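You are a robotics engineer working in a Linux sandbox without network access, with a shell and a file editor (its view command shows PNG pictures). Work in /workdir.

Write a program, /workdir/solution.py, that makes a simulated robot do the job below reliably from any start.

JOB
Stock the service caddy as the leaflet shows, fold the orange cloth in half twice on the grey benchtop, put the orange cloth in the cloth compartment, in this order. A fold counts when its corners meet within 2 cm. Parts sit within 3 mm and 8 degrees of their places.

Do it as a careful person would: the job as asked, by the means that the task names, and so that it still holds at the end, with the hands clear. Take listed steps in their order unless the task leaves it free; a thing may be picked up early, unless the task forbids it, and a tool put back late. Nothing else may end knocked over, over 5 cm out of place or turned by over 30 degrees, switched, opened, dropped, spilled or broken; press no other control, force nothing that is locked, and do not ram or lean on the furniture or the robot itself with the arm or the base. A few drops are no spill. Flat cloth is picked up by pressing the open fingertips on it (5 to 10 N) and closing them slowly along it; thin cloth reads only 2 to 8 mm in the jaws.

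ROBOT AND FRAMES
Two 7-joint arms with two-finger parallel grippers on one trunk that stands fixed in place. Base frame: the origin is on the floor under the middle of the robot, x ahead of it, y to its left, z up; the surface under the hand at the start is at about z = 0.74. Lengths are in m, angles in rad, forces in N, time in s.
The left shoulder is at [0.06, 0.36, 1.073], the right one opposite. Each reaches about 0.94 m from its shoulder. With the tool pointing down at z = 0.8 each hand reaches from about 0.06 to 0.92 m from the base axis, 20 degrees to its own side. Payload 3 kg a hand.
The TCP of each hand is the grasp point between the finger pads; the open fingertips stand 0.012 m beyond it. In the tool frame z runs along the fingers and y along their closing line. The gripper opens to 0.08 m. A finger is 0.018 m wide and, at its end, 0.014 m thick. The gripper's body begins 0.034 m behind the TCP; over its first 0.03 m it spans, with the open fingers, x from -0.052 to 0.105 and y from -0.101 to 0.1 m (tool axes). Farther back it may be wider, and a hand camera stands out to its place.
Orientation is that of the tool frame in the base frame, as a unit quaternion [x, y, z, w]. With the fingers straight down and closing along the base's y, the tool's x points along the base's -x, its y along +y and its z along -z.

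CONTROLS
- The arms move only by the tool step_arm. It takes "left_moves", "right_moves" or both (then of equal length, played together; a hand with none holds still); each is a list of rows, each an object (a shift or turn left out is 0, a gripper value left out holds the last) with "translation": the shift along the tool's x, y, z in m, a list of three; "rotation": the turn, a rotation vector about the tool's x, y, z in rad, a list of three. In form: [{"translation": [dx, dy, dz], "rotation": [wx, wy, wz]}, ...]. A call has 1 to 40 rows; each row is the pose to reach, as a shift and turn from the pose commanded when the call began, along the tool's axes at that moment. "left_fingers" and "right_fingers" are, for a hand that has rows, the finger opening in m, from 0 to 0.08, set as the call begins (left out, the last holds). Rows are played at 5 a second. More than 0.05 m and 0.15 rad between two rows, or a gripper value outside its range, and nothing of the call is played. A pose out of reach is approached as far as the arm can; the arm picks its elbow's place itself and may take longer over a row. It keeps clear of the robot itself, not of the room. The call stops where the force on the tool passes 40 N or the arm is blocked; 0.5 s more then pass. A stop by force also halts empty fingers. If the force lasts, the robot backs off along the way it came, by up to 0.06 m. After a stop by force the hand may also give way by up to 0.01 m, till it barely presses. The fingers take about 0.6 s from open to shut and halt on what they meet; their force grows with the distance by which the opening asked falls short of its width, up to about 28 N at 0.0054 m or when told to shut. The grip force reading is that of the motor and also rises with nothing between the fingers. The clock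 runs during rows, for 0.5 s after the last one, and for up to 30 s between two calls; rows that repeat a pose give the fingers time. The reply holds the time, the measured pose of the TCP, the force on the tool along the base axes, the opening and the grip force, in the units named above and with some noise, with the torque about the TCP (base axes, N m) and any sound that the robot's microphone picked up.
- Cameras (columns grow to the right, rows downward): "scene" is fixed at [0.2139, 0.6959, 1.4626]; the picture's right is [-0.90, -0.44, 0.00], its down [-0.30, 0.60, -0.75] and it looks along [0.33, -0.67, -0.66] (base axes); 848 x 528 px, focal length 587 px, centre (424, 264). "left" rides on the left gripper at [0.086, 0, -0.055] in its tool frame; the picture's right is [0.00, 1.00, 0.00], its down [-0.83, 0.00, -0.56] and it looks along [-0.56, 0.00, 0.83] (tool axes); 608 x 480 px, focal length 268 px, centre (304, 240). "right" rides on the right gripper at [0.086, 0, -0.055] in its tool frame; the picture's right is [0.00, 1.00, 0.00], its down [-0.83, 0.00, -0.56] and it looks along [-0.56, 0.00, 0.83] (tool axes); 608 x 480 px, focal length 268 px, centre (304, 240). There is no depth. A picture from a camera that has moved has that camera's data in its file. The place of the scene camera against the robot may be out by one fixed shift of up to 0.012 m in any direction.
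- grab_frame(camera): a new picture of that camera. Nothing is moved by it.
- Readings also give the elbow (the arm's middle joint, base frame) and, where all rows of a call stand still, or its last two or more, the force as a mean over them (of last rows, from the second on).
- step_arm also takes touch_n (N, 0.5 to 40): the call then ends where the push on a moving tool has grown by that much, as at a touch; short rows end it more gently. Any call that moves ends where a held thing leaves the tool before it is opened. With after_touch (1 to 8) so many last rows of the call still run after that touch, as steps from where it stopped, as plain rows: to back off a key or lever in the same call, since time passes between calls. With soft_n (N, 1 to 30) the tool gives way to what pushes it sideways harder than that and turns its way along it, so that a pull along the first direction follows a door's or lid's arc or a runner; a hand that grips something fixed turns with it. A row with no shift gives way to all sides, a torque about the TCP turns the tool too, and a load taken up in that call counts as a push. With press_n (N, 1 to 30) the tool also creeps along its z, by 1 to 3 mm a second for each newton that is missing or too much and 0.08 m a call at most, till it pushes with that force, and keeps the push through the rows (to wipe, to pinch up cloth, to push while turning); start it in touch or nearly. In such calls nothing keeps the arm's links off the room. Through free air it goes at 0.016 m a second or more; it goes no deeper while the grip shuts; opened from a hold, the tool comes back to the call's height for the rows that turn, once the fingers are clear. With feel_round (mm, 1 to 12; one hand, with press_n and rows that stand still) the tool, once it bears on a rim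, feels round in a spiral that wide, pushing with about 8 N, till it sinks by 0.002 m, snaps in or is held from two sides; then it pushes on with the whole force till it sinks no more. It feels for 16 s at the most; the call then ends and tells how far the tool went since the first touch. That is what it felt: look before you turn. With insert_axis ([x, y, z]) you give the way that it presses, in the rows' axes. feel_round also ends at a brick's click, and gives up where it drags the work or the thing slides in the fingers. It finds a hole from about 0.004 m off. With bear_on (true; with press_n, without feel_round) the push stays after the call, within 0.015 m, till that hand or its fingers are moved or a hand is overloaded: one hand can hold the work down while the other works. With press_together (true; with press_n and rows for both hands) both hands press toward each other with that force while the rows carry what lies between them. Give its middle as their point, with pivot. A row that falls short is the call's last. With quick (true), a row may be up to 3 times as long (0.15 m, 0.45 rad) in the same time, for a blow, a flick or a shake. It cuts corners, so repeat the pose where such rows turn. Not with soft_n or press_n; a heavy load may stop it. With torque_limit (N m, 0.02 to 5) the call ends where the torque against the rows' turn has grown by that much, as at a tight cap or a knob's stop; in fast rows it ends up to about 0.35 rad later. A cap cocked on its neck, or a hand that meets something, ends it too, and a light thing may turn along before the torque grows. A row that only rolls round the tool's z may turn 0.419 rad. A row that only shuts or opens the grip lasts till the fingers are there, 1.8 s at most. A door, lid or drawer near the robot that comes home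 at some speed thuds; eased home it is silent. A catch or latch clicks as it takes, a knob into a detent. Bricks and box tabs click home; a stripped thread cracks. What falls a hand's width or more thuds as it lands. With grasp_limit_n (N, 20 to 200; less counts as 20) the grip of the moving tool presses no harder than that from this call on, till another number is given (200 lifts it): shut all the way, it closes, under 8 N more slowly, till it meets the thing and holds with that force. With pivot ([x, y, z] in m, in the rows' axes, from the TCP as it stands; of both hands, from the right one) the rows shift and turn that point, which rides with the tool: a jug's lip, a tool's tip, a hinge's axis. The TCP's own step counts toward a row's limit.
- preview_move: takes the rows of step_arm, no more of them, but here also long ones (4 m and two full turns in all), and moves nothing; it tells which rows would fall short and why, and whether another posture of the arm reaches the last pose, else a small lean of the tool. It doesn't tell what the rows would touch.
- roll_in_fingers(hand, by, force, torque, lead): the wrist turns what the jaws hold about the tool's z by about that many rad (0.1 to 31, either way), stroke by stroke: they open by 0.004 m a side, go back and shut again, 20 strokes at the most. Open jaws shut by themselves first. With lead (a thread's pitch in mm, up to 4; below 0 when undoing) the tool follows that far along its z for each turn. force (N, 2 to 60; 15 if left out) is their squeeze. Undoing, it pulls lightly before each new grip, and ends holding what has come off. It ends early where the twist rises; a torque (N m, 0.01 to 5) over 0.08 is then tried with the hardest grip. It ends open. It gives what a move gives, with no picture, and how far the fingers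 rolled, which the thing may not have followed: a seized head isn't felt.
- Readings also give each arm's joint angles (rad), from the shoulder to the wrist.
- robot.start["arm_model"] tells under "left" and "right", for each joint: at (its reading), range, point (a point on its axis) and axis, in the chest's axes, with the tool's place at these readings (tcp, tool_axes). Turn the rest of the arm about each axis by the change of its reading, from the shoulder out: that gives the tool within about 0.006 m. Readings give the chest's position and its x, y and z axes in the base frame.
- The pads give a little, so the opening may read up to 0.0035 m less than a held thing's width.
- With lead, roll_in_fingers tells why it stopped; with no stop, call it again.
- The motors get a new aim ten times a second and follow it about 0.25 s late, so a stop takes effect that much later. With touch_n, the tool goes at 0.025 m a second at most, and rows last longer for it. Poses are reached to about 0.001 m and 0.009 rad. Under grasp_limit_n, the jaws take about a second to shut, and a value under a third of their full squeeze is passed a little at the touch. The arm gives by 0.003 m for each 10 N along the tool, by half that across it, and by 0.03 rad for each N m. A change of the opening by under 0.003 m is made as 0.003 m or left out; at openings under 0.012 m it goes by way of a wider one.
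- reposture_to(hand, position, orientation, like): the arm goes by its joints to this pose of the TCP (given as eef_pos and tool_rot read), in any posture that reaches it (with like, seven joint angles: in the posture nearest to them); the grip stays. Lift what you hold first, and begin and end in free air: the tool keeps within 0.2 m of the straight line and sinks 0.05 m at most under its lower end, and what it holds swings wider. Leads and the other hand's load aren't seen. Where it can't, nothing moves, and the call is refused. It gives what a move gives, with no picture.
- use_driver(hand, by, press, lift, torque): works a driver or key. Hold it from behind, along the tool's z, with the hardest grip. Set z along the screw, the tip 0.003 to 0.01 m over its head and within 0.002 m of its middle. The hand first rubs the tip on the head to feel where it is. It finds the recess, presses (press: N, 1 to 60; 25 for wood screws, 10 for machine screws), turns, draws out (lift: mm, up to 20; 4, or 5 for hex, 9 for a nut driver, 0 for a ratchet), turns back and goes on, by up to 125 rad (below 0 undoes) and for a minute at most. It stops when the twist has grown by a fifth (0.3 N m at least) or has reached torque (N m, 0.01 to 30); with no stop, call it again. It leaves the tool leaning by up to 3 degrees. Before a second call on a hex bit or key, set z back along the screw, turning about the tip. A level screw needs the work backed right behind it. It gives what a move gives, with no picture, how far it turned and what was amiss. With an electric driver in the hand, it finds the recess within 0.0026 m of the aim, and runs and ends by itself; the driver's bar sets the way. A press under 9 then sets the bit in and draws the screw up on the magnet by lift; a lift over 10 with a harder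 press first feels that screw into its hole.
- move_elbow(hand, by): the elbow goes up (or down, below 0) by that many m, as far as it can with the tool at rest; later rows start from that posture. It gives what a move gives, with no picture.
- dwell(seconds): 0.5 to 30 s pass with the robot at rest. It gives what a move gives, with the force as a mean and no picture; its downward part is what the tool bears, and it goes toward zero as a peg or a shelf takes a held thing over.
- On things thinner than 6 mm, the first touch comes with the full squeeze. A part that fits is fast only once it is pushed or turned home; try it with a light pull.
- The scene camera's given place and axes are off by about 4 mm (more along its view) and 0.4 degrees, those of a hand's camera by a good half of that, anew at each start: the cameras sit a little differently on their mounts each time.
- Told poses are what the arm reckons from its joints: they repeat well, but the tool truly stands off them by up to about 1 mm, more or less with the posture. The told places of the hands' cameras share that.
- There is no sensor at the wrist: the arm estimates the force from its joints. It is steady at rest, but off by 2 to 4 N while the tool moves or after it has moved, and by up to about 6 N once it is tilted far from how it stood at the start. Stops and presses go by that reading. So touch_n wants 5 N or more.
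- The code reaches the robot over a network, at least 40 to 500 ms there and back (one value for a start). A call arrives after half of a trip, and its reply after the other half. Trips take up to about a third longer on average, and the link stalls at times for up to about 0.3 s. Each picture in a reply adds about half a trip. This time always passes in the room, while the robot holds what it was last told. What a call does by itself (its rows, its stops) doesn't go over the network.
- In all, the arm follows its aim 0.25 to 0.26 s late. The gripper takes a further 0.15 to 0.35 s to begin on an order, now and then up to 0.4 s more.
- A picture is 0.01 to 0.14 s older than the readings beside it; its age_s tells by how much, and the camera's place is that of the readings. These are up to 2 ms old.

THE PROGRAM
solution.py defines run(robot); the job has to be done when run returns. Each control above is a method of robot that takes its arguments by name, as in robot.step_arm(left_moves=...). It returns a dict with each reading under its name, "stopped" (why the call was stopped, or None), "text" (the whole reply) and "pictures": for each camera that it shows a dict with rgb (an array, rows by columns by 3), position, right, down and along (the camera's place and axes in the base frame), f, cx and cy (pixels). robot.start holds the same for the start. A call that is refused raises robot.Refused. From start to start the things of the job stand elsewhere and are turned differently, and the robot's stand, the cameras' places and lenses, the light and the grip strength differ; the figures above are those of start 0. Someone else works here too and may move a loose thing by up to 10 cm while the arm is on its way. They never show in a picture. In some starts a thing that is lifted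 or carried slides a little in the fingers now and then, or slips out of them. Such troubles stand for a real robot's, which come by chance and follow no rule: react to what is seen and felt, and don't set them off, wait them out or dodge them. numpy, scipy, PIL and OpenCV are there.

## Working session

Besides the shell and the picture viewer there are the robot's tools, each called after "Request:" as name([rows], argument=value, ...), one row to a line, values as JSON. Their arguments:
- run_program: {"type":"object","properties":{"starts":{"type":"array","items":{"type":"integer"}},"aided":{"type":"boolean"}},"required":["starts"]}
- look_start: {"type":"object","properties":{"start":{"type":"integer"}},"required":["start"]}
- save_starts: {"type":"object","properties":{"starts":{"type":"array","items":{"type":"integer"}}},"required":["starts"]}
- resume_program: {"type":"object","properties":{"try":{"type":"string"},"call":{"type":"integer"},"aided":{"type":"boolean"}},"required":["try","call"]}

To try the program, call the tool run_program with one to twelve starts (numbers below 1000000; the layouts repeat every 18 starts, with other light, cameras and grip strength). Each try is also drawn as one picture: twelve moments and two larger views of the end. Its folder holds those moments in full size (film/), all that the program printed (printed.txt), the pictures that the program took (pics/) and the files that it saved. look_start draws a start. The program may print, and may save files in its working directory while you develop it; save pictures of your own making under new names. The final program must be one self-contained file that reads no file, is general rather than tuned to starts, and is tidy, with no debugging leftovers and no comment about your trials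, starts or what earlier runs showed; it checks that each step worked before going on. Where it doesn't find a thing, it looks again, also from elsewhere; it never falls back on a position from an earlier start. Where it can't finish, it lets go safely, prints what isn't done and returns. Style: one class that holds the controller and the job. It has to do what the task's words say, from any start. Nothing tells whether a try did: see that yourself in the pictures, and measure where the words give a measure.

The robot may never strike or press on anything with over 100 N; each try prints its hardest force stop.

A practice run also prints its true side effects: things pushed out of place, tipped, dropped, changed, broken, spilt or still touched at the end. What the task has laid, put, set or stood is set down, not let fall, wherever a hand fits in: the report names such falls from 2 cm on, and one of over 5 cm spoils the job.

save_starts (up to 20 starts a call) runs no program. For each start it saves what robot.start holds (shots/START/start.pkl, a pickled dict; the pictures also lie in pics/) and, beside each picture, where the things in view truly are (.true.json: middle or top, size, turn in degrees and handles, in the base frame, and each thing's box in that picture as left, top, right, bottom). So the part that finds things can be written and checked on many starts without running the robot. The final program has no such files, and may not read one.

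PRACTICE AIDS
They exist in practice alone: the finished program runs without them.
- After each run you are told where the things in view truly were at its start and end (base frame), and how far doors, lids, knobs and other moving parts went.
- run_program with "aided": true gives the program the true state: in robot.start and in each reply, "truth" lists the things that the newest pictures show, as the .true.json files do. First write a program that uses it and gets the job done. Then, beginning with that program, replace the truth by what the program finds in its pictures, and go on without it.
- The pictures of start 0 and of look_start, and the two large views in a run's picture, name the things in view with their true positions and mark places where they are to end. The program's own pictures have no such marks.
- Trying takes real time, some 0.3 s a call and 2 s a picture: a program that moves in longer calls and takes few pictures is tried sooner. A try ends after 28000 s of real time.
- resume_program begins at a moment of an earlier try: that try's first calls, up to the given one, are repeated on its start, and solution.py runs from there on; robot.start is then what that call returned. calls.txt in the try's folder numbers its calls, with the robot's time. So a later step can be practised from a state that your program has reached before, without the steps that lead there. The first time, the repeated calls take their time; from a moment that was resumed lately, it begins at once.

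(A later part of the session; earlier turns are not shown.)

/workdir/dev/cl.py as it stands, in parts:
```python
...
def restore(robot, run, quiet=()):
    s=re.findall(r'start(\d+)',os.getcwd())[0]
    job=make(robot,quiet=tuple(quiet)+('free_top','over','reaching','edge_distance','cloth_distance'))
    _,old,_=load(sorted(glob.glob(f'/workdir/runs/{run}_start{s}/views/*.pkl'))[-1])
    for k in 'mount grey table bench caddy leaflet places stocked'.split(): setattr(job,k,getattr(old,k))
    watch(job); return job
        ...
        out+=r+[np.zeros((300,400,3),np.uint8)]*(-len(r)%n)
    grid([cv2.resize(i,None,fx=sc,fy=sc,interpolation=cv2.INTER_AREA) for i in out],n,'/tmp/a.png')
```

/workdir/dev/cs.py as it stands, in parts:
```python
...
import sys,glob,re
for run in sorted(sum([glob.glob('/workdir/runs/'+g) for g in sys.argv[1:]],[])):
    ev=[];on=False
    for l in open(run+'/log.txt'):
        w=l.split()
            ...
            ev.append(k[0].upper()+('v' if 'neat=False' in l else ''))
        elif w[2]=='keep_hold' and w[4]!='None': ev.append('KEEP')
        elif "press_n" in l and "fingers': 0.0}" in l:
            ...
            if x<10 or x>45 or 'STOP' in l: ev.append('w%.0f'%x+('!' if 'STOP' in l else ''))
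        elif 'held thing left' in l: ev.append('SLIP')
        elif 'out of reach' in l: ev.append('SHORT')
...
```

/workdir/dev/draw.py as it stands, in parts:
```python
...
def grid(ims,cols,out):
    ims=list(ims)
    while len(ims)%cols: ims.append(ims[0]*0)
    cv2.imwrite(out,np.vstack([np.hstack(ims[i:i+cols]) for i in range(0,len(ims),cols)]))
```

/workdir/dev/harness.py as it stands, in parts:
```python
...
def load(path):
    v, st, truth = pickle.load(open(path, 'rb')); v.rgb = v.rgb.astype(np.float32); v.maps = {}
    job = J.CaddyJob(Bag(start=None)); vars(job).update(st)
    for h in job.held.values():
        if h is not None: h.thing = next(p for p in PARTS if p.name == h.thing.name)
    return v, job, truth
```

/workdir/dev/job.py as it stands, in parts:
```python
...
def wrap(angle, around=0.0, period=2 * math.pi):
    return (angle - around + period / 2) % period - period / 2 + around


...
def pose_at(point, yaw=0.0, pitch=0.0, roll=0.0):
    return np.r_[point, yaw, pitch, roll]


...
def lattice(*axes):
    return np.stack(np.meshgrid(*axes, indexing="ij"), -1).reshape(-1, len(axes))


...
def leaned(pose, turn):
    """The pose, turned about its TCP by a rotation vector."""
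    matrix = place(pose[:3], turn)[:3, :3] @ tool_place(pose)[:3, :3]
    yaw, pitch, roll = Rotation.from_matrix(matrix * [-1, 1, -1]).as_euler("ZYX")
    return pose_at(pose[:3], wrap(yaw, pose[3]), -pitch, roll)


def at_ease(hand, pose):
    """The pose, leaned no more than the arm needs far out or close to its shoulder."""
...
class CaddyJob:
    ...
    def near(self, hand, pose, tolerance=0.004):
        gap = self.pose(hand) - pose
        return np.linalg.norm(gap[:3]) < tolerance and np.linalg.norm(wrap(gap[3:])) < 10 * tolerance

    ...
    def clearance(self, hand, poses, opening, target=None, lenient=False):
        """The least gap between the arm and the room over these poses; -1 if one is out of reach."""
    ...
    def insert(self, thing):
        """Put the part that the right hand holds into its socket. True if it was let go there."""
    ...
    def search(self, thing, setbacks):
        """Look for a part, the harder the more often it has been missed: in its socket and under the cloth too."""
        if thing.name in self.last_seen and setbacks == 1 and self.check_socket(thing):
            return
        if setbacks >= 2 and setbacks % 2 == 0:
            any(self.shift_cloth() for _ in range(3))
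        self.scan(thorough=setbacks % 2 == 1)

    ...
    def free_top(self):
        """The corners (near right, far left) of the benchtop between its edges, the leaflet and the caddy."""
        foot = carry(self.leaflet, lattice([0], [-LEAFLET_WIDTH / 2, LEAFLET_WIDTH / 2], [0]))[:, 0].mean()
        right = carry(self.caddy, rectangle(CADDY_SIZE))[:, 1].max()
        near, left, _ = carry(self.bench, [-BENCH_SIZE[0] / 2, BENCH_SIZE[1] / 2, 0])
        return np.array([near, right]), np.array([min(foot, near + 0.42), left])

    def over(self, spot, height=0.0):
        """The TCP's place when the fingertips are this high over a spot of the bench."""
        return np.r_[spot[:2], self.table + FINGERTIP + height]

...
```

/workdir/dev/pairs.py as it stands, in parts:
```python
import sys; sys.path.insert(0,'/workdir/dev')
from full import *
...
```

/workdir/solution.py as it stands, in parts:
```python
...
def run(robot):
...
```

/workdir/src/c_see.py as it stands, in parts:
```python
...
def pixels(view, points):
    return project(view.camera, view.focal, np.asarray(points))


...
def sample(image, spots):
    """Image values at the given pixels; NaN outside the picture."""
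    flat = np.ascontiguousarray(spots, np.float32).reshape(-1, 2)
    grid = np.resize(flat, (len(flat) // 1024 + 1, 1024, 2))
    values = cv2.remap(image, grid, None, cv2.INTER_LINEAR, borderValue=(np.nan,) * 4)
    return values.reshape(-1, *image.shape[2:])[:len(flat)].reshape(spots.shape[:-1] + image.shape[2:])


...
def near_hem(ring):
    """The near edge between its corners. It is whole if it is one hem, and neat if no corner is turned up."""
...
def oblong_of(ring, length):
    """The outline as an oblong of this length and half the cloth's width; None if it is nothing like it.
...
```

```bash
cd /workdir; cat > dev/sheet.py <<'E'
"""sheet.py cols width run[:lo-hi] ...: cloth pictures with the holds that followed"""
import sys; sys.path.insert(0,'/workdir/dev')
from full import *
ims=[]; cols=int(sys.argv[1]); W=int(sys.argv[2])
for a in sys.argv[3:]:
    r,*o=a.split(':'); lo,hi=map(int,o[0].split('-')) if o else (0,9999)
    for d in sorted(glob.glob('/workdir/runs/'+r)):
        _,job,_=load(sorted(glob.glob(d+'/views/*.pkl'))[-1]); low,high=job.free_top(); n=None; ev={}
        for l in open(d+'/log.txt'):
            w=l.split()
            if w[2:3]==['TRUE']: n=int(w[0]); ev[n]=['',[],w[-2]]
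            elif n and w[2:3]==['PLAN']: ev[n][0]=re.search(r'kind=(\w)',l).group(1).upper(); ev[n][1]=[tuple(map(float,m)) for m in re.findall(r'\(\[(\S+), (\S+)\], (\S+?)\)',l.split('holds=')[1])]
            elif n and len(w)>2 and w[2].startswith('#s'): ev[n][0]+=w[2][2:]
            elif n and ('held thing left' in l or w[2:3]==['keep_hold'] and w[4]!='None'): ev[n][0]+='!'
        for n,(t,holds,op) in ev.items():
            ps=[p for p in glob.glob(f'{d}/cloth/*{n:04d}.png')]
            if not ps or not lo<=n<=hi: continue
            im=cv2.imread(ps[0]); ny=min(420,len(np.arange(high[1]+.05,low[1]-.05,-.0016))); nx=len(np.arange(low[0]+.44,low[0]-.06,-.0016))
            px=lambda p:(int((high[1]+.05-p[1])/.0016*400/ny),int((low[0]+.44-p[0])/.0016*300/nx))
            for x,y,yaw in holds:
                c=np.array([-np.sin(yaw),np.cos(yaw)])*.02; cv2.line(im,px(np.r_[x,y]-c),px(np.r_[x,y]+c),(0,0,255),3)
            im=cv2.resize(im[25:285],(W,W*260//400),interpolation=cv2.INTER_AREA); cv2.putText(im,f"{d.split('start')[-1]} c{n} {op} {t}",(2,11),0,.42,(0,0,0),3); cv2.putText(im,f"{d.split('start')[-1]} c{n} {op} {t}",(2,11),0,.42,(0,255,255),1); ims.append(im)
        ims+=[ims[0]*0]*(-len(ims)%cols)
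grid(ims,cols,'/tmp/a.png')
E
python dev/sheet.py 7 280 056_start31 056_start33 056_start35; python dev/cs.py '056_start3[1358]' | cut -c1-900
```

```text
31: t473 |225:.32 T |237:.37 P w82 #s281 |252:.39 P #s233 |267:.32 T |279:.25 P w65 #s305 |294:.4 P #s221 |309:.3 T w73 |321:.33 P #s233 |336:.3 P #s314 |351:.26 T |363:.41 P #s253 |378:.42 P #s324 |393:.31 T |405:.35 P w2 T1050
33: t335 |167:.24 T w0 |184:.29 P #s318 |199:.49 P w24! #s233 |216:.54 P STOP w24! #s365 |232:.25 T w24! |245:.31 P w20! #s292 |262:.64 H #s258 |277:.84 M SHORT nofold_once KEEP |298:.25 P w72 #s265 |313:.41 P w28! #s217 |329:.61 P SLIP #s292 nolay_out KEEP |348:.37 P w80 #s378 |363:.41 P #s198 |378:.35 T |390:.42 P w24! T1053
35: t332 |191:.31 T |203:.38 P #s274 |218:.57 P #s237 |233:.74 M w0 w0 nopinch |250:.7 H #s259 |265:.97 Hv #s258 |280:.94 M w0 w0 nopinch |297:.93 H #s259 |313:.97 M |327:.57 #F1 [[-84,8,7],[-37,2,7]] e37,-27,21,0 l20,4,12,2 c13,3,1,2 P SLIP #s257 nolay_out KEEP |347:.43 P #s379 |362:.33 P #s380 |377:.24 T |389:.25 P w70 w300! #s256 |405:.23 P w211! #s237 nolay_out KEEP |426:.34 P #s378 |441:.23 P #s225 |456:.75 M T1053
38: t303 |168:.23 T |180:.38 P #s321 |195:.39 P SLIP nohang nolay_out KEEP |213:.27 P #s306 |228:.25 P #s248 |243:.48 T |255:.32 P #s326 |270:.28 P #s223 |285:.64 H #s259 |300:.78 M |314:.46 #F1 [[-44,15,1],[1,9,1]] none P STOP w0 #s200 |335:.44 P #s379 |351:.51 P #s233 |366:.67 H STOP w14! w76 #s257 |382:.77 M w0 w7 nopinch |399:.7 H w299! #s258 |415:.69 M |429:.64 #F1 [[137,2,27],[176,4,3]] none P STOP w137! w7 #s221 T1056
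```

View /tmp/a.png

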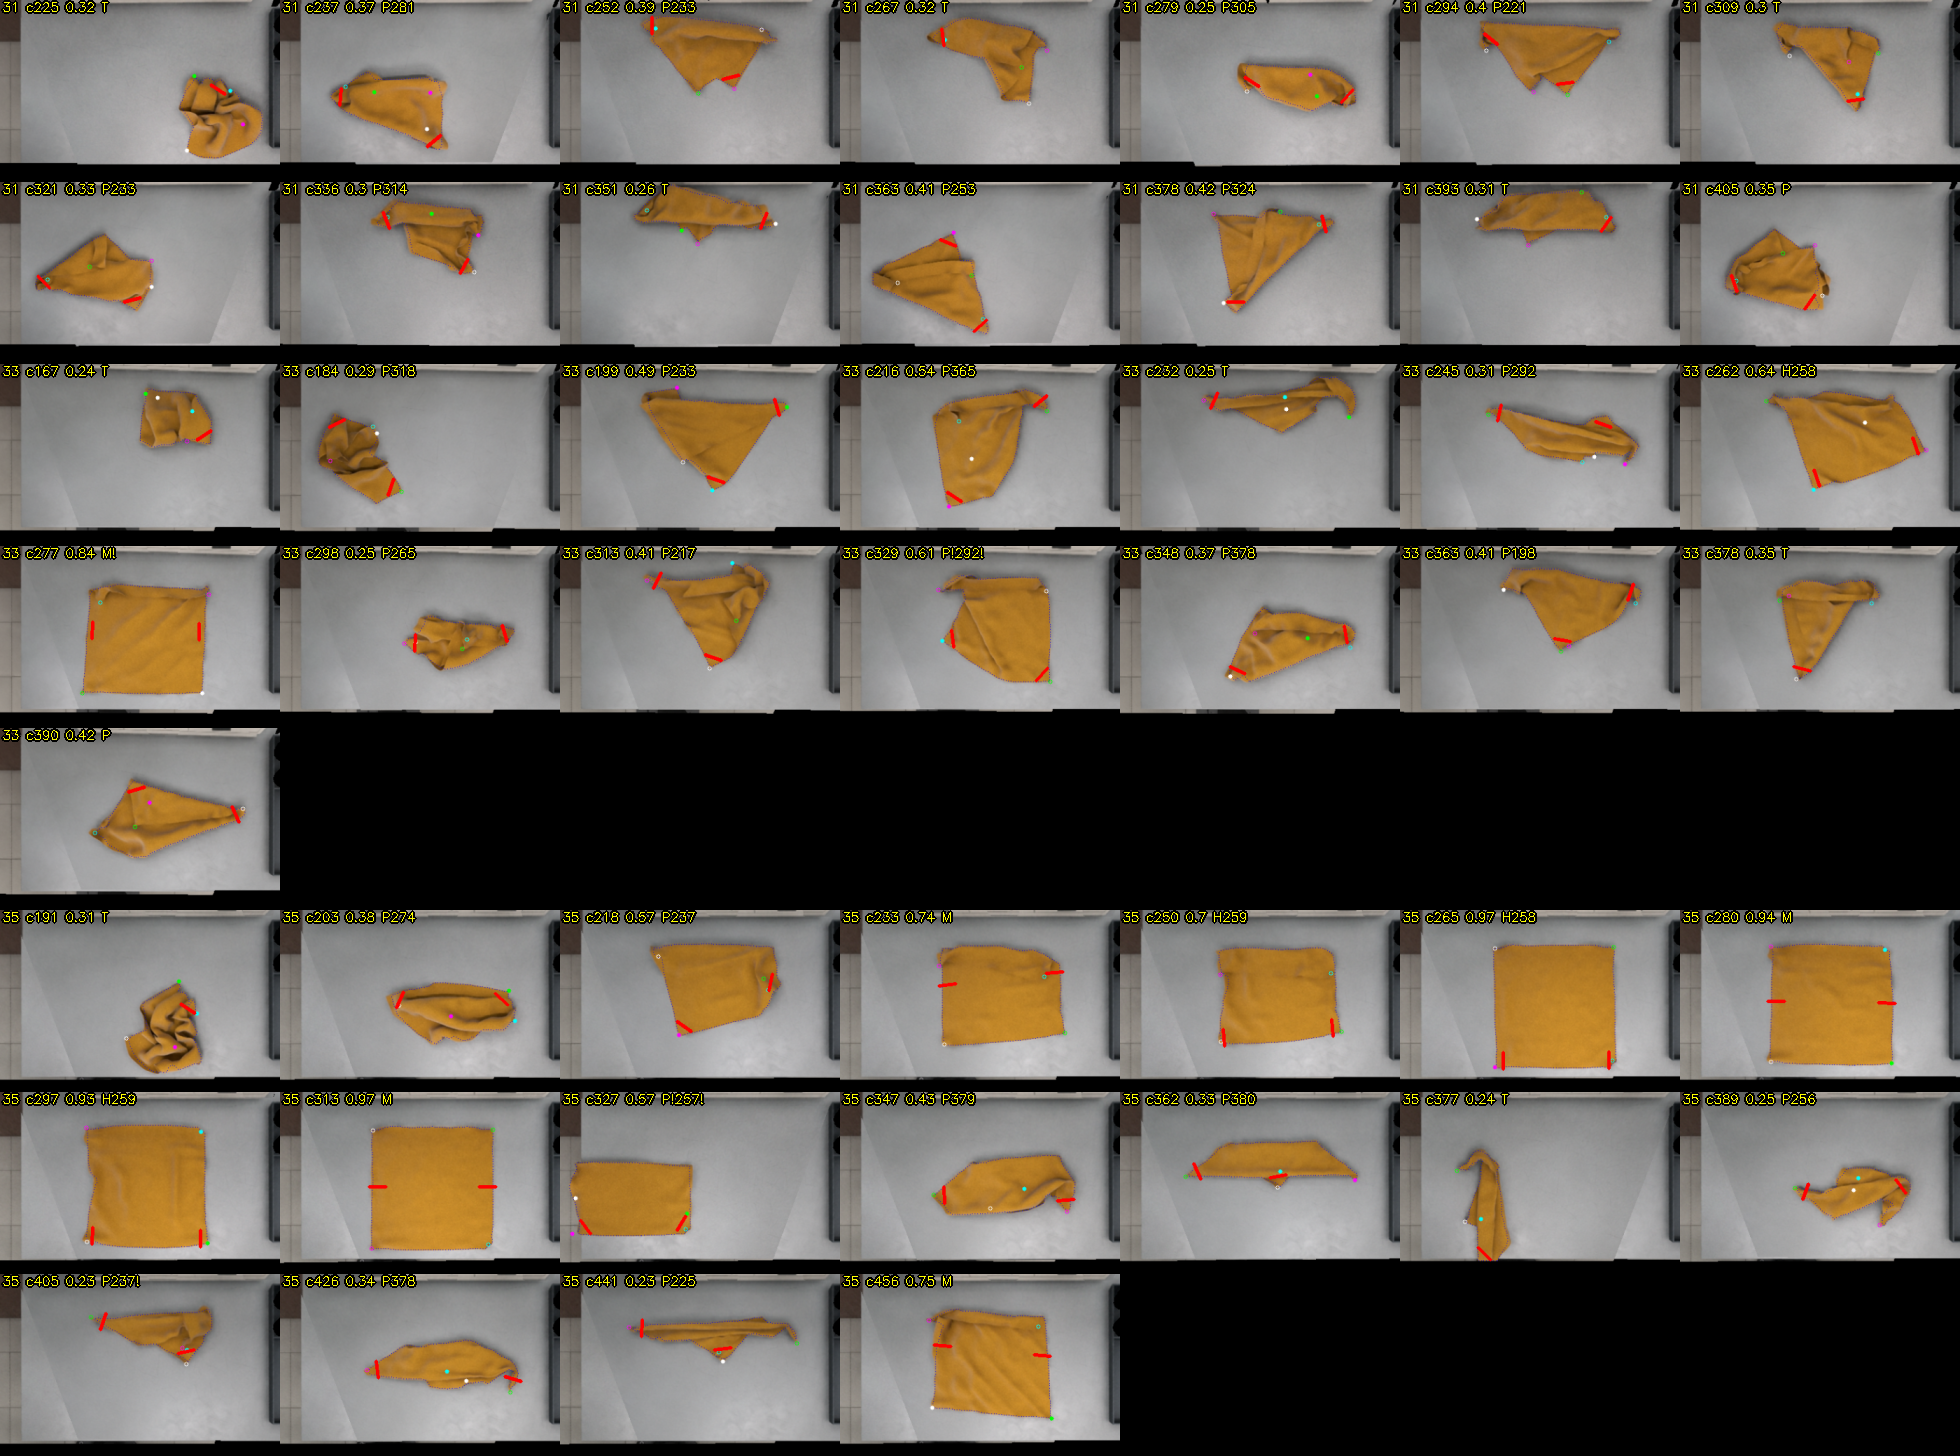

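```bash
cd /workdir; cat > dev/rounds.py <<'E'
"""all opening rounds with truth"""
import sys; sys.path.insert(0,'/workdir/dev')
from full import *
def rounds(globs):
    out=[]
    for d in sorted(sum([glob.glob('/workdir/runs/'+g) for g in globs],[])):
        if not os.path.exists(d+'/log.txt'): continue
        ev=[]
        for l in open(d+'/log.txt'):
            w=l.split()
            if w[2:3]==['TRUE'] and os.path.exists(f'{d}/cloth/{int(w[0]):04d}.pkl'):
                ring,T=pickle.load(open(f'{d}/cloth/{int(w[0]):04d}.pkl','rb')); ev.append(Bag(run=d.split('/')[-1],n=int(w[0]),ring=ring,oc=np.array(T['own_corners']),op=T['lies_open'],kind=None,holds=[],s=None,slip=False,w=[],next=None,prev=ev[-1] if ev else None))
                if len(ev)>1: ev[-2].next=ev[-1]
            elif not ev or len(w)<3: continue
            elif w[2]=='PLAN' and 'holds=' in l: ev[-1].kind=re.search(r'kind=(\w+)',l).group(1); ev[-1].holds=np.array([tuple(map(float,m)) for m in re.findall(r'\(\[(\S+), (\S+)\], (\S+?)\)',l.split('holds=')[1])]); ev[-1].hands=l.split('hands=')[-1]
            elif re.match(r'#s\d',w[2]): ev[-1].s=int(w[2][2:])
            elif 'held thing left' in l or w[2]=='keep_hold' and w[4]!='None' or w[2]=='pinch' and '-> False' in l: ev[-1].slip=True
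            elif "press_n" in l and "fingers': 0.0}" in l: ev[-1].w.append(1e3*float(re.search(r' w(\S+)',l).group(1)))
        out+=ev
    return out
def cls(e):
    D=cdist(e.holds[:,:2],e.oc[:,:2]); near=[np.flatnonzero(d<.045) for d in D]; k=D.argmin(1)
    if len(e.holds)==1: return 'c%d'%len(near[0])
    if any(len(x)==0 for x in near): return 'noncorner%d'%sum(len(x)==0 for x in near)
    return ('adj' if (k[0]-k[1])%2 else 'diag')+('2' if any(len(x)>1 for x in near) else '')
if __name__=='__main__':
    import collections
    R=rounds(sys.argv[1:]); print(len(R)); C=collections.defaultdict(list)
    for e in R:
        if e.kind in('pair','hem') and e.next is not None and e.next.ring is not None:
            C[e.kind,cls(e)].append('!' if e.slip else ('W' if near_hem(e.next.ring).whole else '')+'%.0f'%(100*e.next.op))
    for k,v in sorted(C.items()): print(k,len(v),'whole',sum('W' in x for x in v),' '.join(v))
E
python dev/rounds.py '04[67]_*' '05[3-6]_*'
```

```text
453
('hem', 'adj') 37 whole 23 50 51 53 W46 W44 W49 W52 51 48 ! ! W47 51 59 48 49 W49 49 44 W50 W49 50 W79 W85 W84 W97 W94 W97 W78 W77 W69 W95 W85 W90 W87 W84 W87
('hem', 'adj2') 3 whole 2 43 W74 W74
('hem', 'diag') 1 whole 1 W73
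('hem', 'diag2') 1 whole 0 27
('hem', 'noncorner1') 3 whole 2 W46 50 W72
('pair', 'adj') 34 whole 13 57 32 30 42 ! 72 W73 W83 W80 54 61 ! 57 67 64 57 W66 W79 W80 71 W90 ! 48 W67 41 W61 W67 W80 33 W71 47 W78 51 79
('pair', 'adj2') 11 whole 6 46 W70 35 W74 ! 24 ! W75 W64 W75 W77
('pair', 'diag') 16 whole 0 39 40 26 31 27 25 41 33 23 42 46 33 25 42 54 24
('pair', 'diag2') 4 whole 0 44 51 ! 45
('pair', 'noncorner1') 12 whole 1 30 49 W64 41 23 46 59 28 39 25 28 52
('pair', 'noncorner2') 1 whole 0 32
```

```bash
cd /workdir; cat > dev/ba.py <<'E'
from rounds import *
_j={}
def tile(e,W,holds=True,text=''):
    d='/workdir/runs/'+e.run
    if d not in _j: _j[d]=load(sorted(glob.glob(d+'/views/*.pkl'))[-1])[1].free_top()
    low,high=_j[d]; im=cv2.imread(glob.glob(f'{d}/cloth/*{e.n:04d}.png')[0]); ny=min(420,len(np.arange(high[1]+.05,low[1]-.05,-.0016))); nx=len(np.arange(low[0]+.44,low[0]-.06,-.0016))
    px=lambda p:(int((high[1]+.05-p[1])/.0016*400/ny),int((low[0]+.44-p[0])/.0016*300/nx))
    for x,y,yaw in e.holds if holds else []:
        c=np.array([-np.sin(yaw),np.cos(yaw)])*.02; cv2.line(im,px(np.r_[x,y]-c),px(np.r_[x,y]+c),(0,0,255),2)
    for i,p in enumerate(e.oc): cv2.circle(im,px(p),5,[(0,255,0),(255,255,0),(255,0,255),(255,255,255)][i],-1)
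    x=int(np.clip(px(e.ring.mean(0))[0]-140,0,120)); im=cv2.resize(im[25:285,x:x+280],(W,W*260//280),interpolation=cv2.INTER_AREA)
    for c,t in (((0,0,0),3),((0,255,255),1)): cv2.putText(im,text,(2,11),0,.4,c,t)
    return im
def pairs_sheet(es,cols,W): grid([np.hstack([tile(e,W,True,f"{e.run[1:3]}/{e.run.split('start')[1]} c{e.n}"),tile(e.next,W,False,f"s{e.s} "+','.join('%.1f'%x for x in e.w[-2:])),np.zeros((W*260//280,6,3),np.uint8)]) for e in es],cols,'/tmp/a.png')
E
cd dev; python -c "
from ba import *
R=rounds(['04[67]_*','05[3-6]_*'])
pairs_sheet([e for e in R if e.kind=='pair' and e.next is not None and not e.slip and cls(e).startswith('adj') and not near_hem(e.next.ring).whole],5,185)"
```

```text
(no output)
```

View /tmp/a.png

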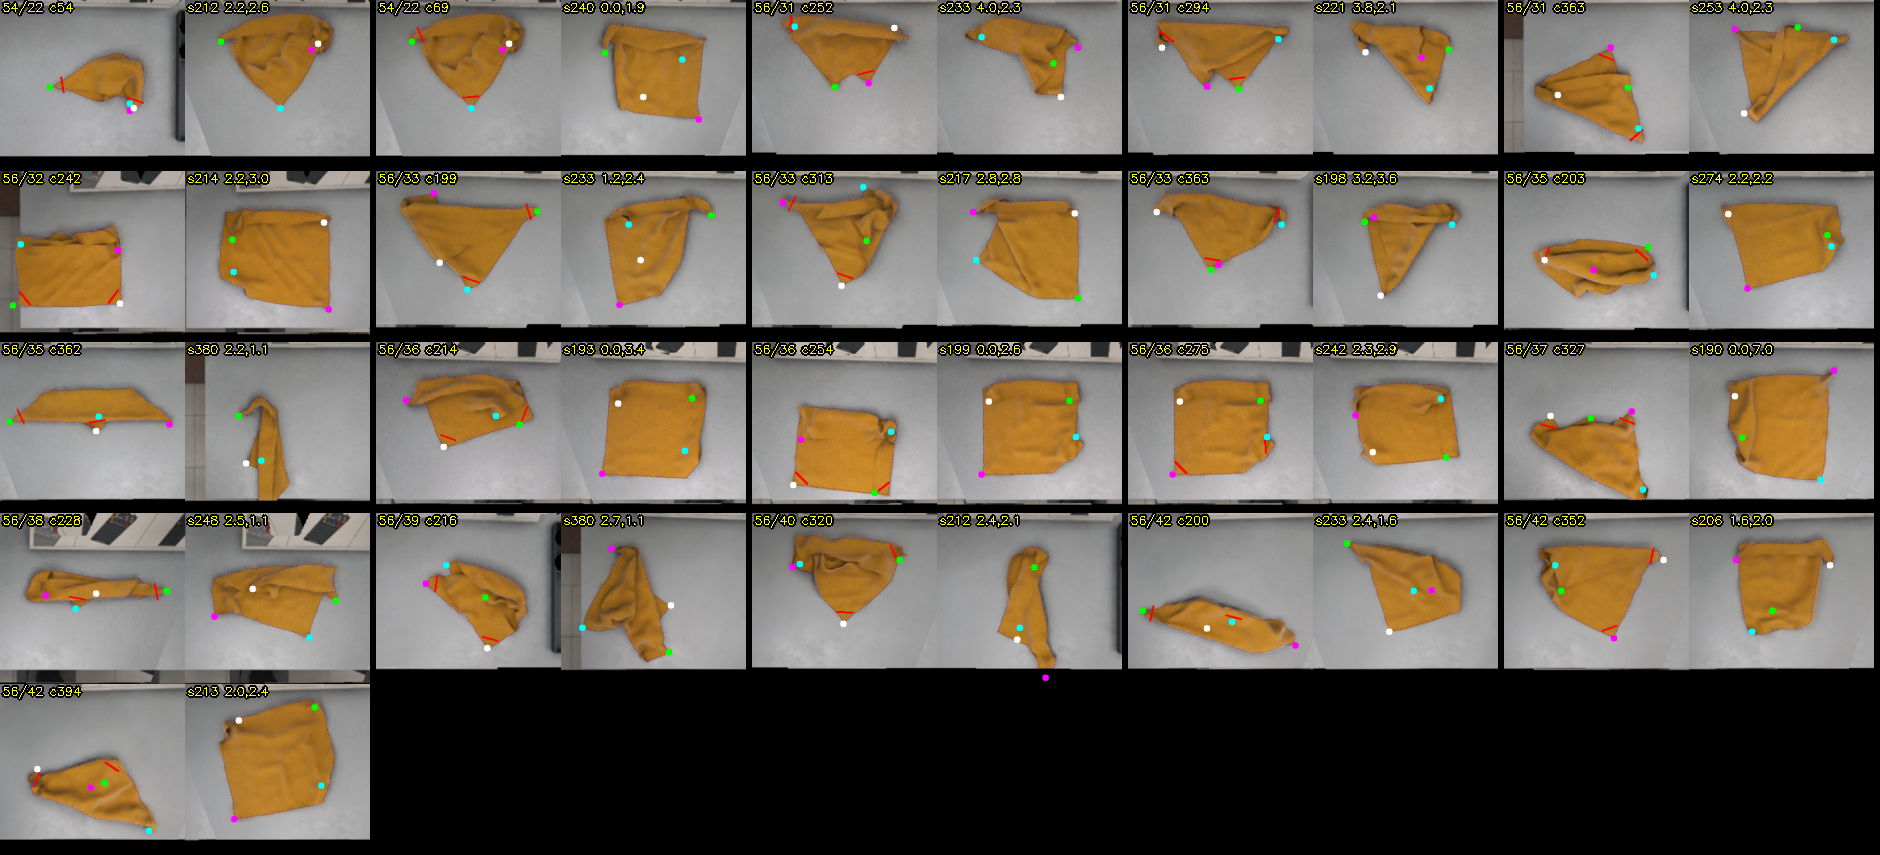

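```bash
cd /workdir/dev; python -c "
from ba import *
R=rounds(['04[67]_*','05[3-6]_*'])
es=[e for e in R if e.kind=='pair' and e.next is not None and not cls(e).startswith('adj')]
grid([tile(e,185,True,f'{e.run[-2:]} c{e.n} {(e.prev.kind or \"-\")[0]+str(e.prev.s or \"\") if e.prev else \"\"} L{1e3*math.dist(*e.holds[:,:2]):.0f} s{e.s}') for e in es],10,'/tmp/a.png')"
```

```text
(no output)
```

View /tmp/a.png

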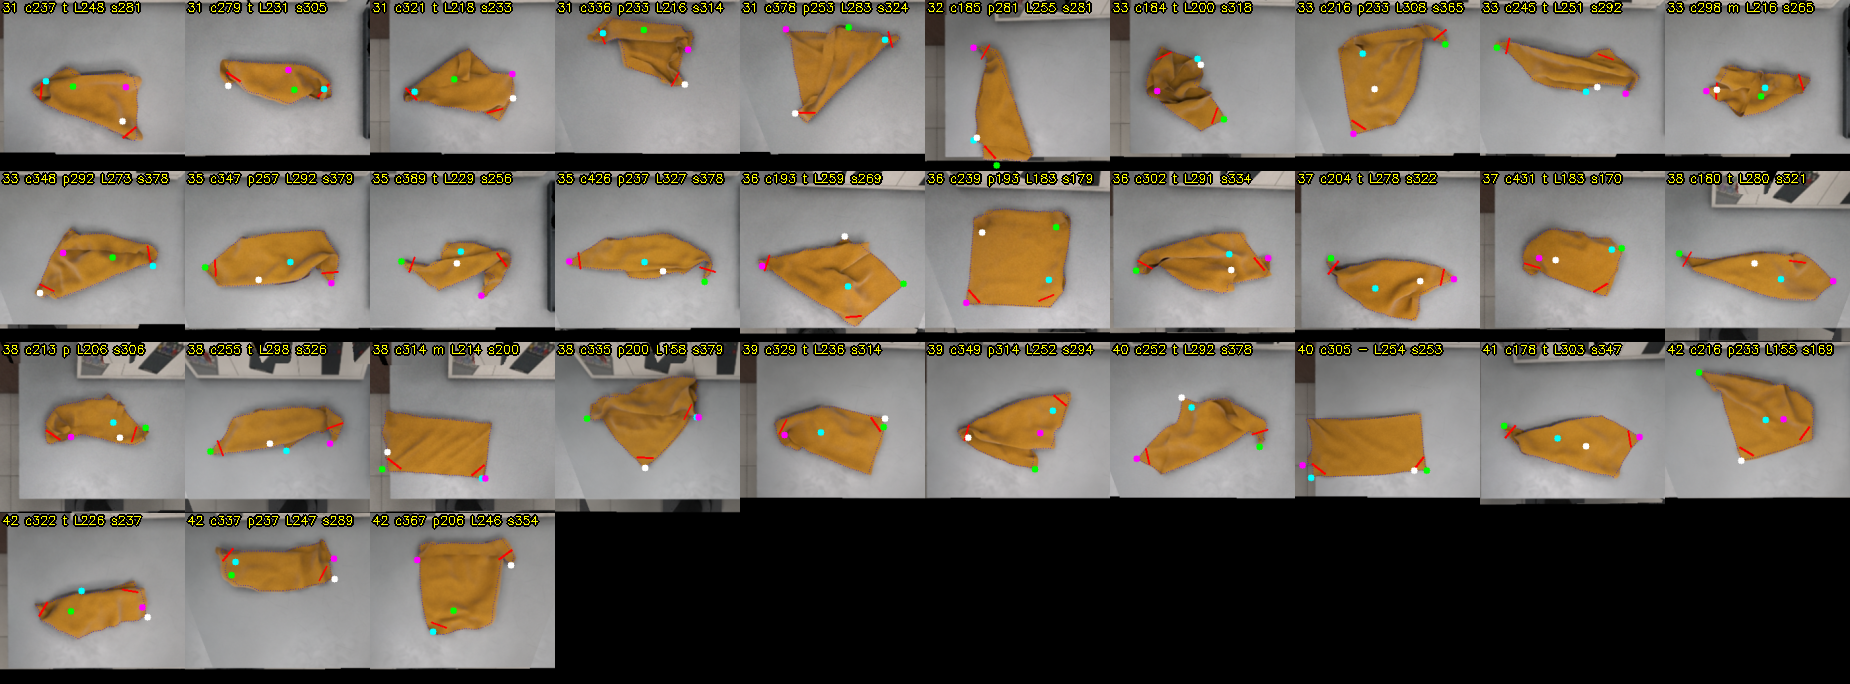

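```bash
cd /workdir/dev; cat > v1.py <<'E'
from full import *
def states(tag,globs=('056_*',)):
    return [(p.split('/')[3],int(p[-8:-4])) for g in globs for p in sorted(glob.glob(f'/workdir/runs/{g}/cloth/{tag}*.png'))]
def get(run,n):
    ring,T=pickle.load(open(f'/workdir/runs/{run}/cloth/{n:04d}.pkl','rb'))
    vs=[load(f'/workdir/runs/{run}/views/{k:04d}.pkl') for k in (n-1,n)]
    return ring,T,[v[0] for v in vs],vs[1][1]
def flat(job,view,ring,pit=.001,z=.003,m=.012):
    lo,hi=ring.min(0)-m,ring.max(0)+m; xs,ys=np.arange(hi[0],lo[0],-pit),np.arange(hi[1],lo[1],-pit)
    sp=lattice(xs,ys,[job.table+z]).reshape(len(xs),len(ys),3); return sample(view.rgb,pixels(view,sp)),lambda p:(int((hi[1]-p[1])/pit),int((hi[0]-p[0])/pit))
if __name__=='__main__':
    ims=[]
    for run,n in states('a'):
        ring,T,vs,job=get(run,n)
        if oblong_of(ring,CLOTH_SIDE) is None or run[-2:] in ('32','35'): continue
        row=[]
        for v in vs:
            im,px=flat(job,v,ring); g=np.log(np.nan_to_num(im[...,:2].sum(2),nan=1)+.05); g=g-np.median(g); g=cv2.cvtColor(np.clip(128+700*g,0,255).astype(np.uint8),cv2.COLOR_GRAY2BGR)
            for p in T['own_corners']: cv2.circle(g,px(p),2,(0,0,255),-1)
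            cv2.putText(g,f'{run[-2:]} {n}',(20,25),0,.4,(0,255,255),1); row.append(cv2.resize(g,(320,180)))
        ims.append(np.hstack(row))
    grid(ims,3,'/tmp/a.png')
E
python v1.py
```

```text
(no output)
```

View /tmp/a.png

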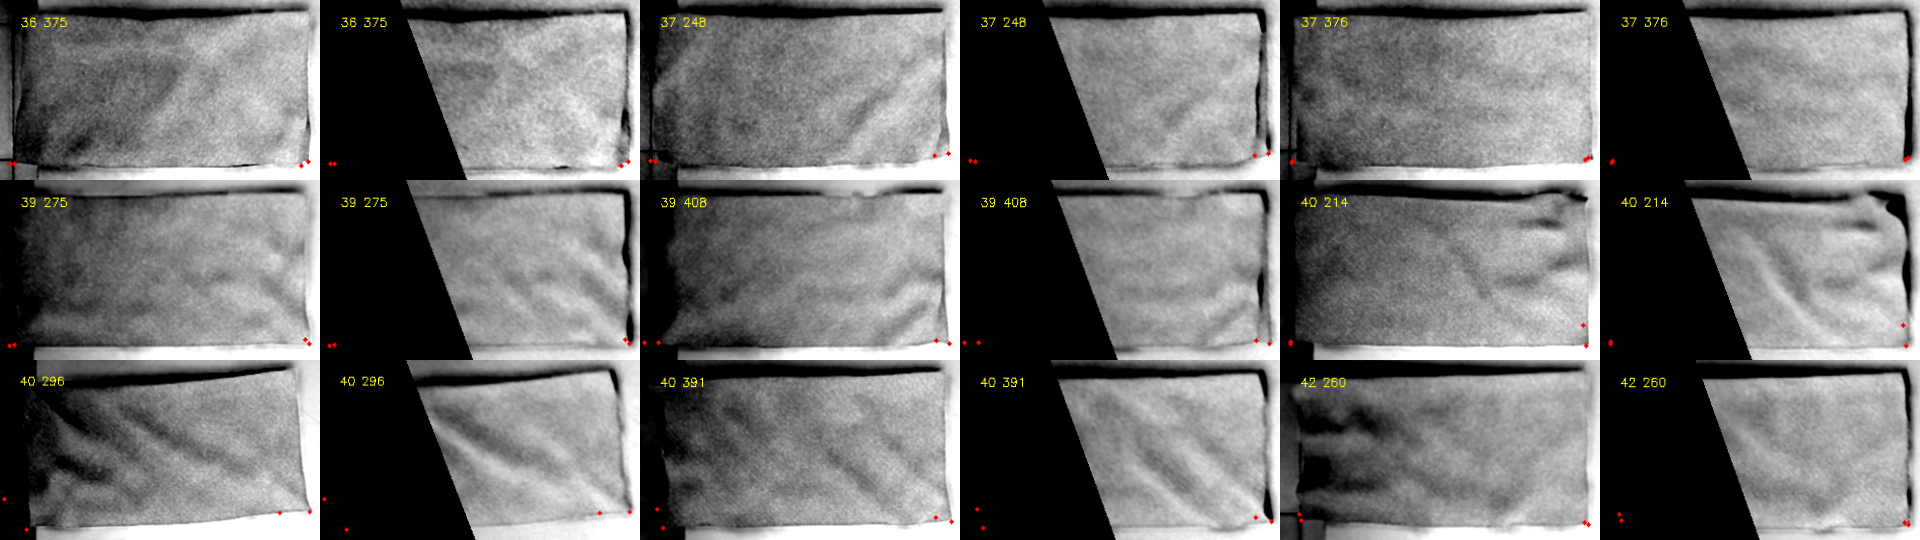

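```bash
cd /workdir/dev; python -c "
from ba import *
R=rounds(['05[3-6]_*'])
es=[e for e in R if e.kind=='middle' and e.next is not None and not e.slip and abs(wrap(e.holds[0,2],0,np.pi))>1]
pairs_sheet(es,4,230)
for e in es:
    o=e.next.oc; D=cdist(e.holds[:,:2],e.oc[:,:2]); near=np.argsort(e.oc[:,0])[:2]; s=''
    for h in e.holds[np.argsort(-e.holds[:,1])]:
        a=near[np.argmin(cdist([h[:2]],e.oc[near,:2]))]; b=next(k for k in ((a+1)%4,(a-1)%4) if k not in near)
        s+=' | dnear %.0f far %.0f zf %.0f -> top-bot %s'%(1e3*math.dist(h[:2],e.oc[a,:2]),1e3*math.dist(h[:2],e.oc[b,:2]),1e3*(e.oc[b,2]-.741),((o[a]-o[b])*1e3).round().astype(int))
    print(e.run[1:3],e.run[-2:],e.n,e.op,e.w,s)
"
```

```text
54 22 6 0.85 [2.2, 2.4]  | dnear 145 far 138 zf 0 -> top-bot [2 7 3] | dnear 146 far 145 zf 7 -> top-bot [0 6 3]
55 22 6 0.85 [2.2, 1.5]  | dnear 148 far 134 zf 0 -> top-bot [ 6 14  1] | dnear 150 far 141 zf 7 -> top-bot [-15  17   0]
56 36 332 0.66 [2.3, 2.6]  | dnear 147 far 93 zf 9 -> top-bot [  5  67 -88] | dnear 149 far 25 zf 11 -> top-bot [-248  111  -33]
56 36 361 0.79 [2.3, 2.3]  | dnear 145 far 101 zf 26 -> top-bot [0 4 2] | dnear 149 far 60 zf 18 -> top-bot [-4  7  1]
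56 37 234 0.8 [2.3, 2.0]  | dnear 146 far 53 zf 1 -> top-bot [ 1  5 -2] | dnear 142 far 58 zf 9 -> top-bot [-2 14  1]
56 37 362 0.9 [2.5, 2.3]  | dnear 142 far 142 zf 5 -> top-bot [ 2 -1  6] | dnear 146 far 126 zf 2 -> top-bot [-2  3 -1]
56 39 261 0.95 [2.2, 2.0]  | dnear 152 far 132 zf 14 -> top-bot [ 1 -5 11] | dnear 151 far 132 zf 10 -> top-bot [-4 -4  1]
56 39 394 0.85 [2.5, 2.3]  | dnear 146 far 119 zf 11 -> top-bot [ 0 14  7] | dnear 143 far 75 zf 3 -> top-bot [ 3 13  1]
56 40 200 0.8 [2.1, 2.7]  | dnear 146 far 140 zf 0 -> top-bot [2 0 4] | dnear 147 far 42 zf 3 -> top-bot [-20  -3   5]
56 40 282 0.75 [3.0, 2.1]  | dnear 153 far 87 zf 4 -> top-bot [-31 -23  21] | dnear 149 far 112 zf 0 -> top-bot [  1 -31   4]
56 40 377 0.9 [2.1, 2.1]  | dnear 151 far 135 zf 11 -> top-bot [-18  -6  32] | dnear 146 far 73 zf 9 -> top-bot [ -4 -16   0]
56 42 246 0.78 [2.4, 2.4]  | dnear 148 far 57 zf 5 -> top-bot [-6 -2 17] | dnear 146 far 45 zf 0 -> top-bot [-2 -4  1]
```

View /tmp/a.png

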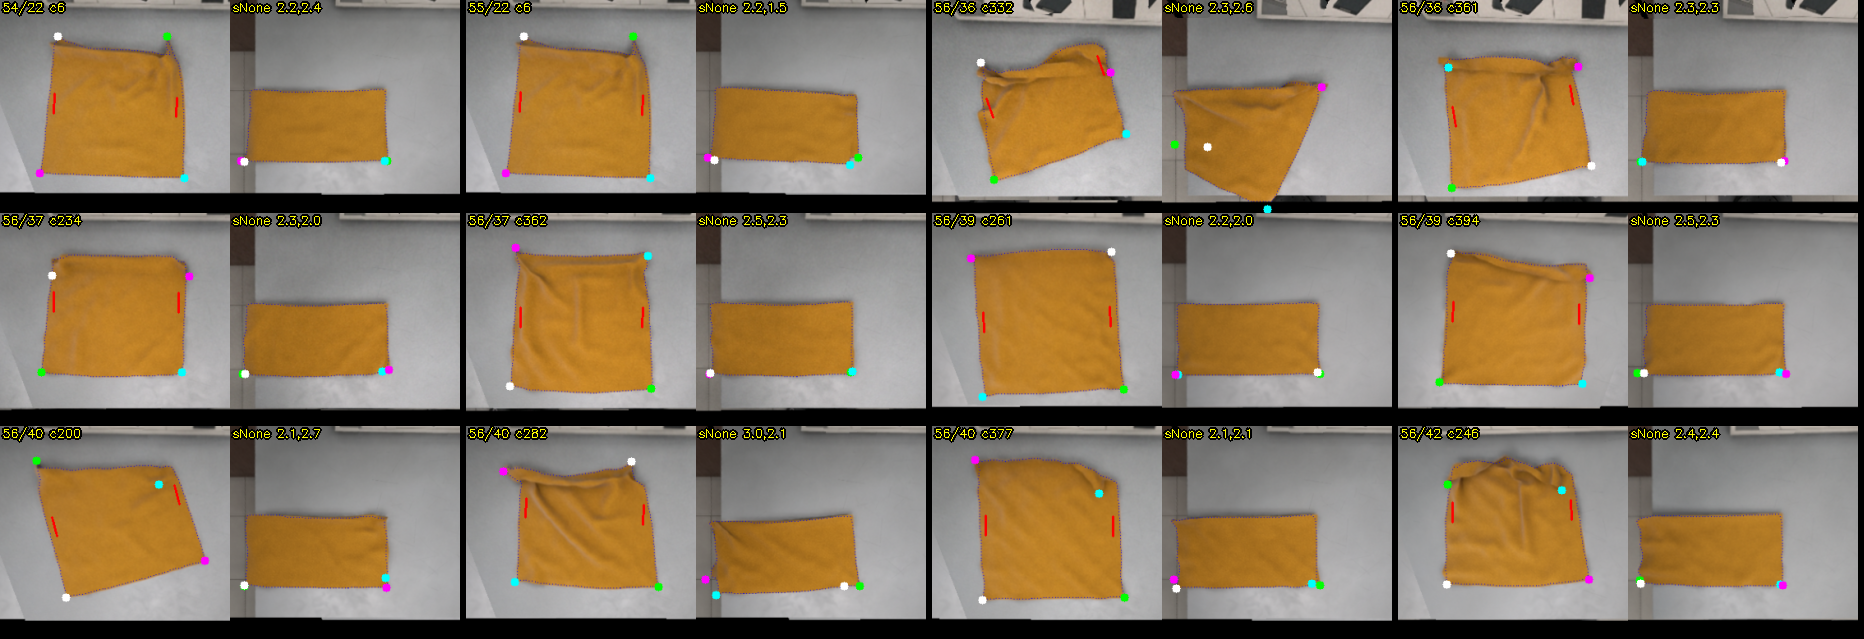

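```bash
cd /workdir/dev; cat > v2.py <<'E'
from ba import *
R=rounds(['05[3-6]_*'])
for kind in ('pair','hem'):
    out=[]
    for e in R:
        if e.kind==kind and e.next is not None and not e.slip and e.next.op>.55 and e.s and e.s<275:
            k=cdist(e.holds[:,:2],e.oc[:,:2]).argmin(1); o=e.next.oc[k]; o=o[np.argsort(-o[:,1])]
            out.append('%.0f:%.0f,%.0f'%(100*e.next.op,*(1e3*(o[:,2]-.741))))
    print(kind,' '.join(out))
for s in range(31,43):
    _,job,_=load(sorted(glob.glob(f'/workdir/runs/056_start{s}/views/*.pkl'))[-1]); job.places={k:v for k,v in job.places.items() if k in job.stocked}; job.held={h:None for h in HANDS}
    low,high=job.free_top(); mid=np.clip(0,low[1]+.28,high[1]-.24); res=[]
    for yaw,lean in ((1.57,0),(1.57,.3),(1.57,.55),(.8,0),(0,0)):
        for end in np.arange(.36,.15,-.01):
            P={h:at_ease(h,leaned(pose_at(job.over((low[0]+end,mid+SIDE[h]*.129),.008),-SIDE[h]*yaw),np.array([0,-lean,0]))) for h in HANDS}
            if min(job.clearance(h,[P[h]],PINCH,'cloth',True) for h in HANDS)>.02: break
        res.append(round(end*100))
    print(s,'depth %.3f'%(high[0]-low[0]),res,end=' | ')
E
python v2.py
```

```text
pair 57:25,9 70:0,10 72:13,1 73:1,1 83:11,0 80:6,2 61:5,28 57:26,2 74:4,10 75:10,10 67:10,23 59:2,8 64:7,7 57:0,1 66:9,11 79:26,18 80:1,9 71:0,16 90:5,2 64:0,7 67:2,11 61:2,5 67:25,2 80:0,3 75:4,0 77:0,5 71:1,11 78:5,0 79:9,0
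hem 79:1,1 85:1,5 84:4,21 97:13,9 94:7,0 97:13,13 78:3,1 77:2,17 69:3,3 95:14,10 85:11,3 90:11,9 73:0,1 72:4,0 87:1,0 74:0,0 84:1,1 87:1,3 74:0,4
31 depth 0.390 [30, 33, 23, 31, 34] | 32 depth 0.350 [25, 25, 27, 28, 30] | 33 depth 0.383 [29, 27, 30, 30, 34] | 34 depth 0.359 [26, 29, 24, 29, 31] | 35 depth 0.381 [29, 32, 22, 31, 34] | 36 depth 0.351 [25, 28, 27, 27, 30] | 37 depth 0.380 [29, 32, 22, 30, 34] | 38 depth 0.302 [21, 22, 19, 23, 26] | 39 depth 0.383 [29, 31, 31, 30, 34] | 40 depth 0.386 [29, 29, 31, 31, 34] | 41 depth 0.351 [25, 27, 28, 27, 30] | 42 depth 0.386 [29, 31, 32, 31, 34] | 
```

```bash
cd /workdir; grep -h -B4 -A3 "w0.04[2-6].*left_fingers': 0.0} STOP" runs/056_start40/log.txt | cut -c1-250; grep -h "out of reach" runs/056_start*/log.txt | cut -c1-330; grep -h "#leaf" runs/05[4-6]*/log.txt | awk '{printf $4" "}'
```

```text
 231  501.6 #leaf 12
 232  505.9   . 12r r[0.379, -0.5456, 1.0001] w0.0399 F[0.9, 0.6, 1.3]   
 233  509.6   . 14r l[0.3878, 0.3493, 0.7416] w0.0699 F[0.1, 0.2, -3.0] {'left_fingers': 0.07}  
 234  512.3   . 6r l[0.3894, 0.3068, 0.7411] w0.0699 F[-0.7, 1.7, -2.8] M[-0.08, -0.25, 0.31] Z[   -3. -1000.] {'touch_n': 12}  
 235  513.7   . 5r l[0.3883, 0.3062, 0.7322] w0.0429 F[-1.7, -0.2, -4.2] {'left_fingers': 0.0} STOP passed its limit at 48 N (the readings are f 
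 235  513.7 #w42.9
 236  515.9   . 5r l[0.3889, 0.3068, 0.7316] w0.0699 F[-1.7, -0.8, -4.2] {'left_fingers': 0.07}  
 237  519.2   . 9r l[0.3885, 0.3994, 0.9698] w0.0699 F[-0.6, 0.4, -2.5]   
--
 296  693.3 #leaf 9
 297  697.5   . 12r r[0.3799, -0.5454, 1.0004] w0.0399 F[-0.8, 0.5, 2.9]   
 298  701.1   . 14r l[0.3631, 0.3494, 0.7418] w0.0696 F[-0.8, -0.8, -2.5] {'left_fingers': 0.07}  
 299  703.7   . 6r l[0.3672, 0.3074, 0.7415] w0.0696 F[-1.3, 2.0, -4.5] M[-0.26, -0.23, 0.32] Z[    1. -1000.] {'touch_n': 12}  
 300  705.0   . 5r l[0.3664, 0.3062, 0.7333] w0.0447 F[-1.1, -0.5, -4.3] {'left_fingers': 0.0} STOP passed its limit at 54 N (the readings are f 
 300  705.0 #w44.7
 301  707.2   . 5r l[0.3661, 0.3064, 0.7331] w0.0696 F[-0.8, -0.9, -4.8] {'left_fingers': 0.07}  
 302  710.0   . 9r l[0.3615, 0.4018, 0.9687] w0.0696 F[1.6, 0.1, -2.7]   
 286  707.7   . 33r l[0.2868, 0.3489, 0.9316] w0.0024 F[-0.9, 1.5, -0.3] r[0.272, 0.0871, 0.9319] w0.0024 F[0.7, 0.9, -0.2]   ['left hand out of reach, approa:row 5 (row 5: the arm would meet the other arm; short by 0.015 m and 0.035 rad)']
 114  240.4   . 31r l[0.5284, -0.148, 1.0864] w0.0317 F[-1.9, 2.8, 1.4]   ['left hand out of reach, approa:row 22 (row 22: joint 1 at its end (1 is at the shoulder); short by 0.01 m and 0.017 rad)']
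9 11 20 13 6 17 13 14 12 15 18 13 19 13 12 9 14 13 19 19 
```

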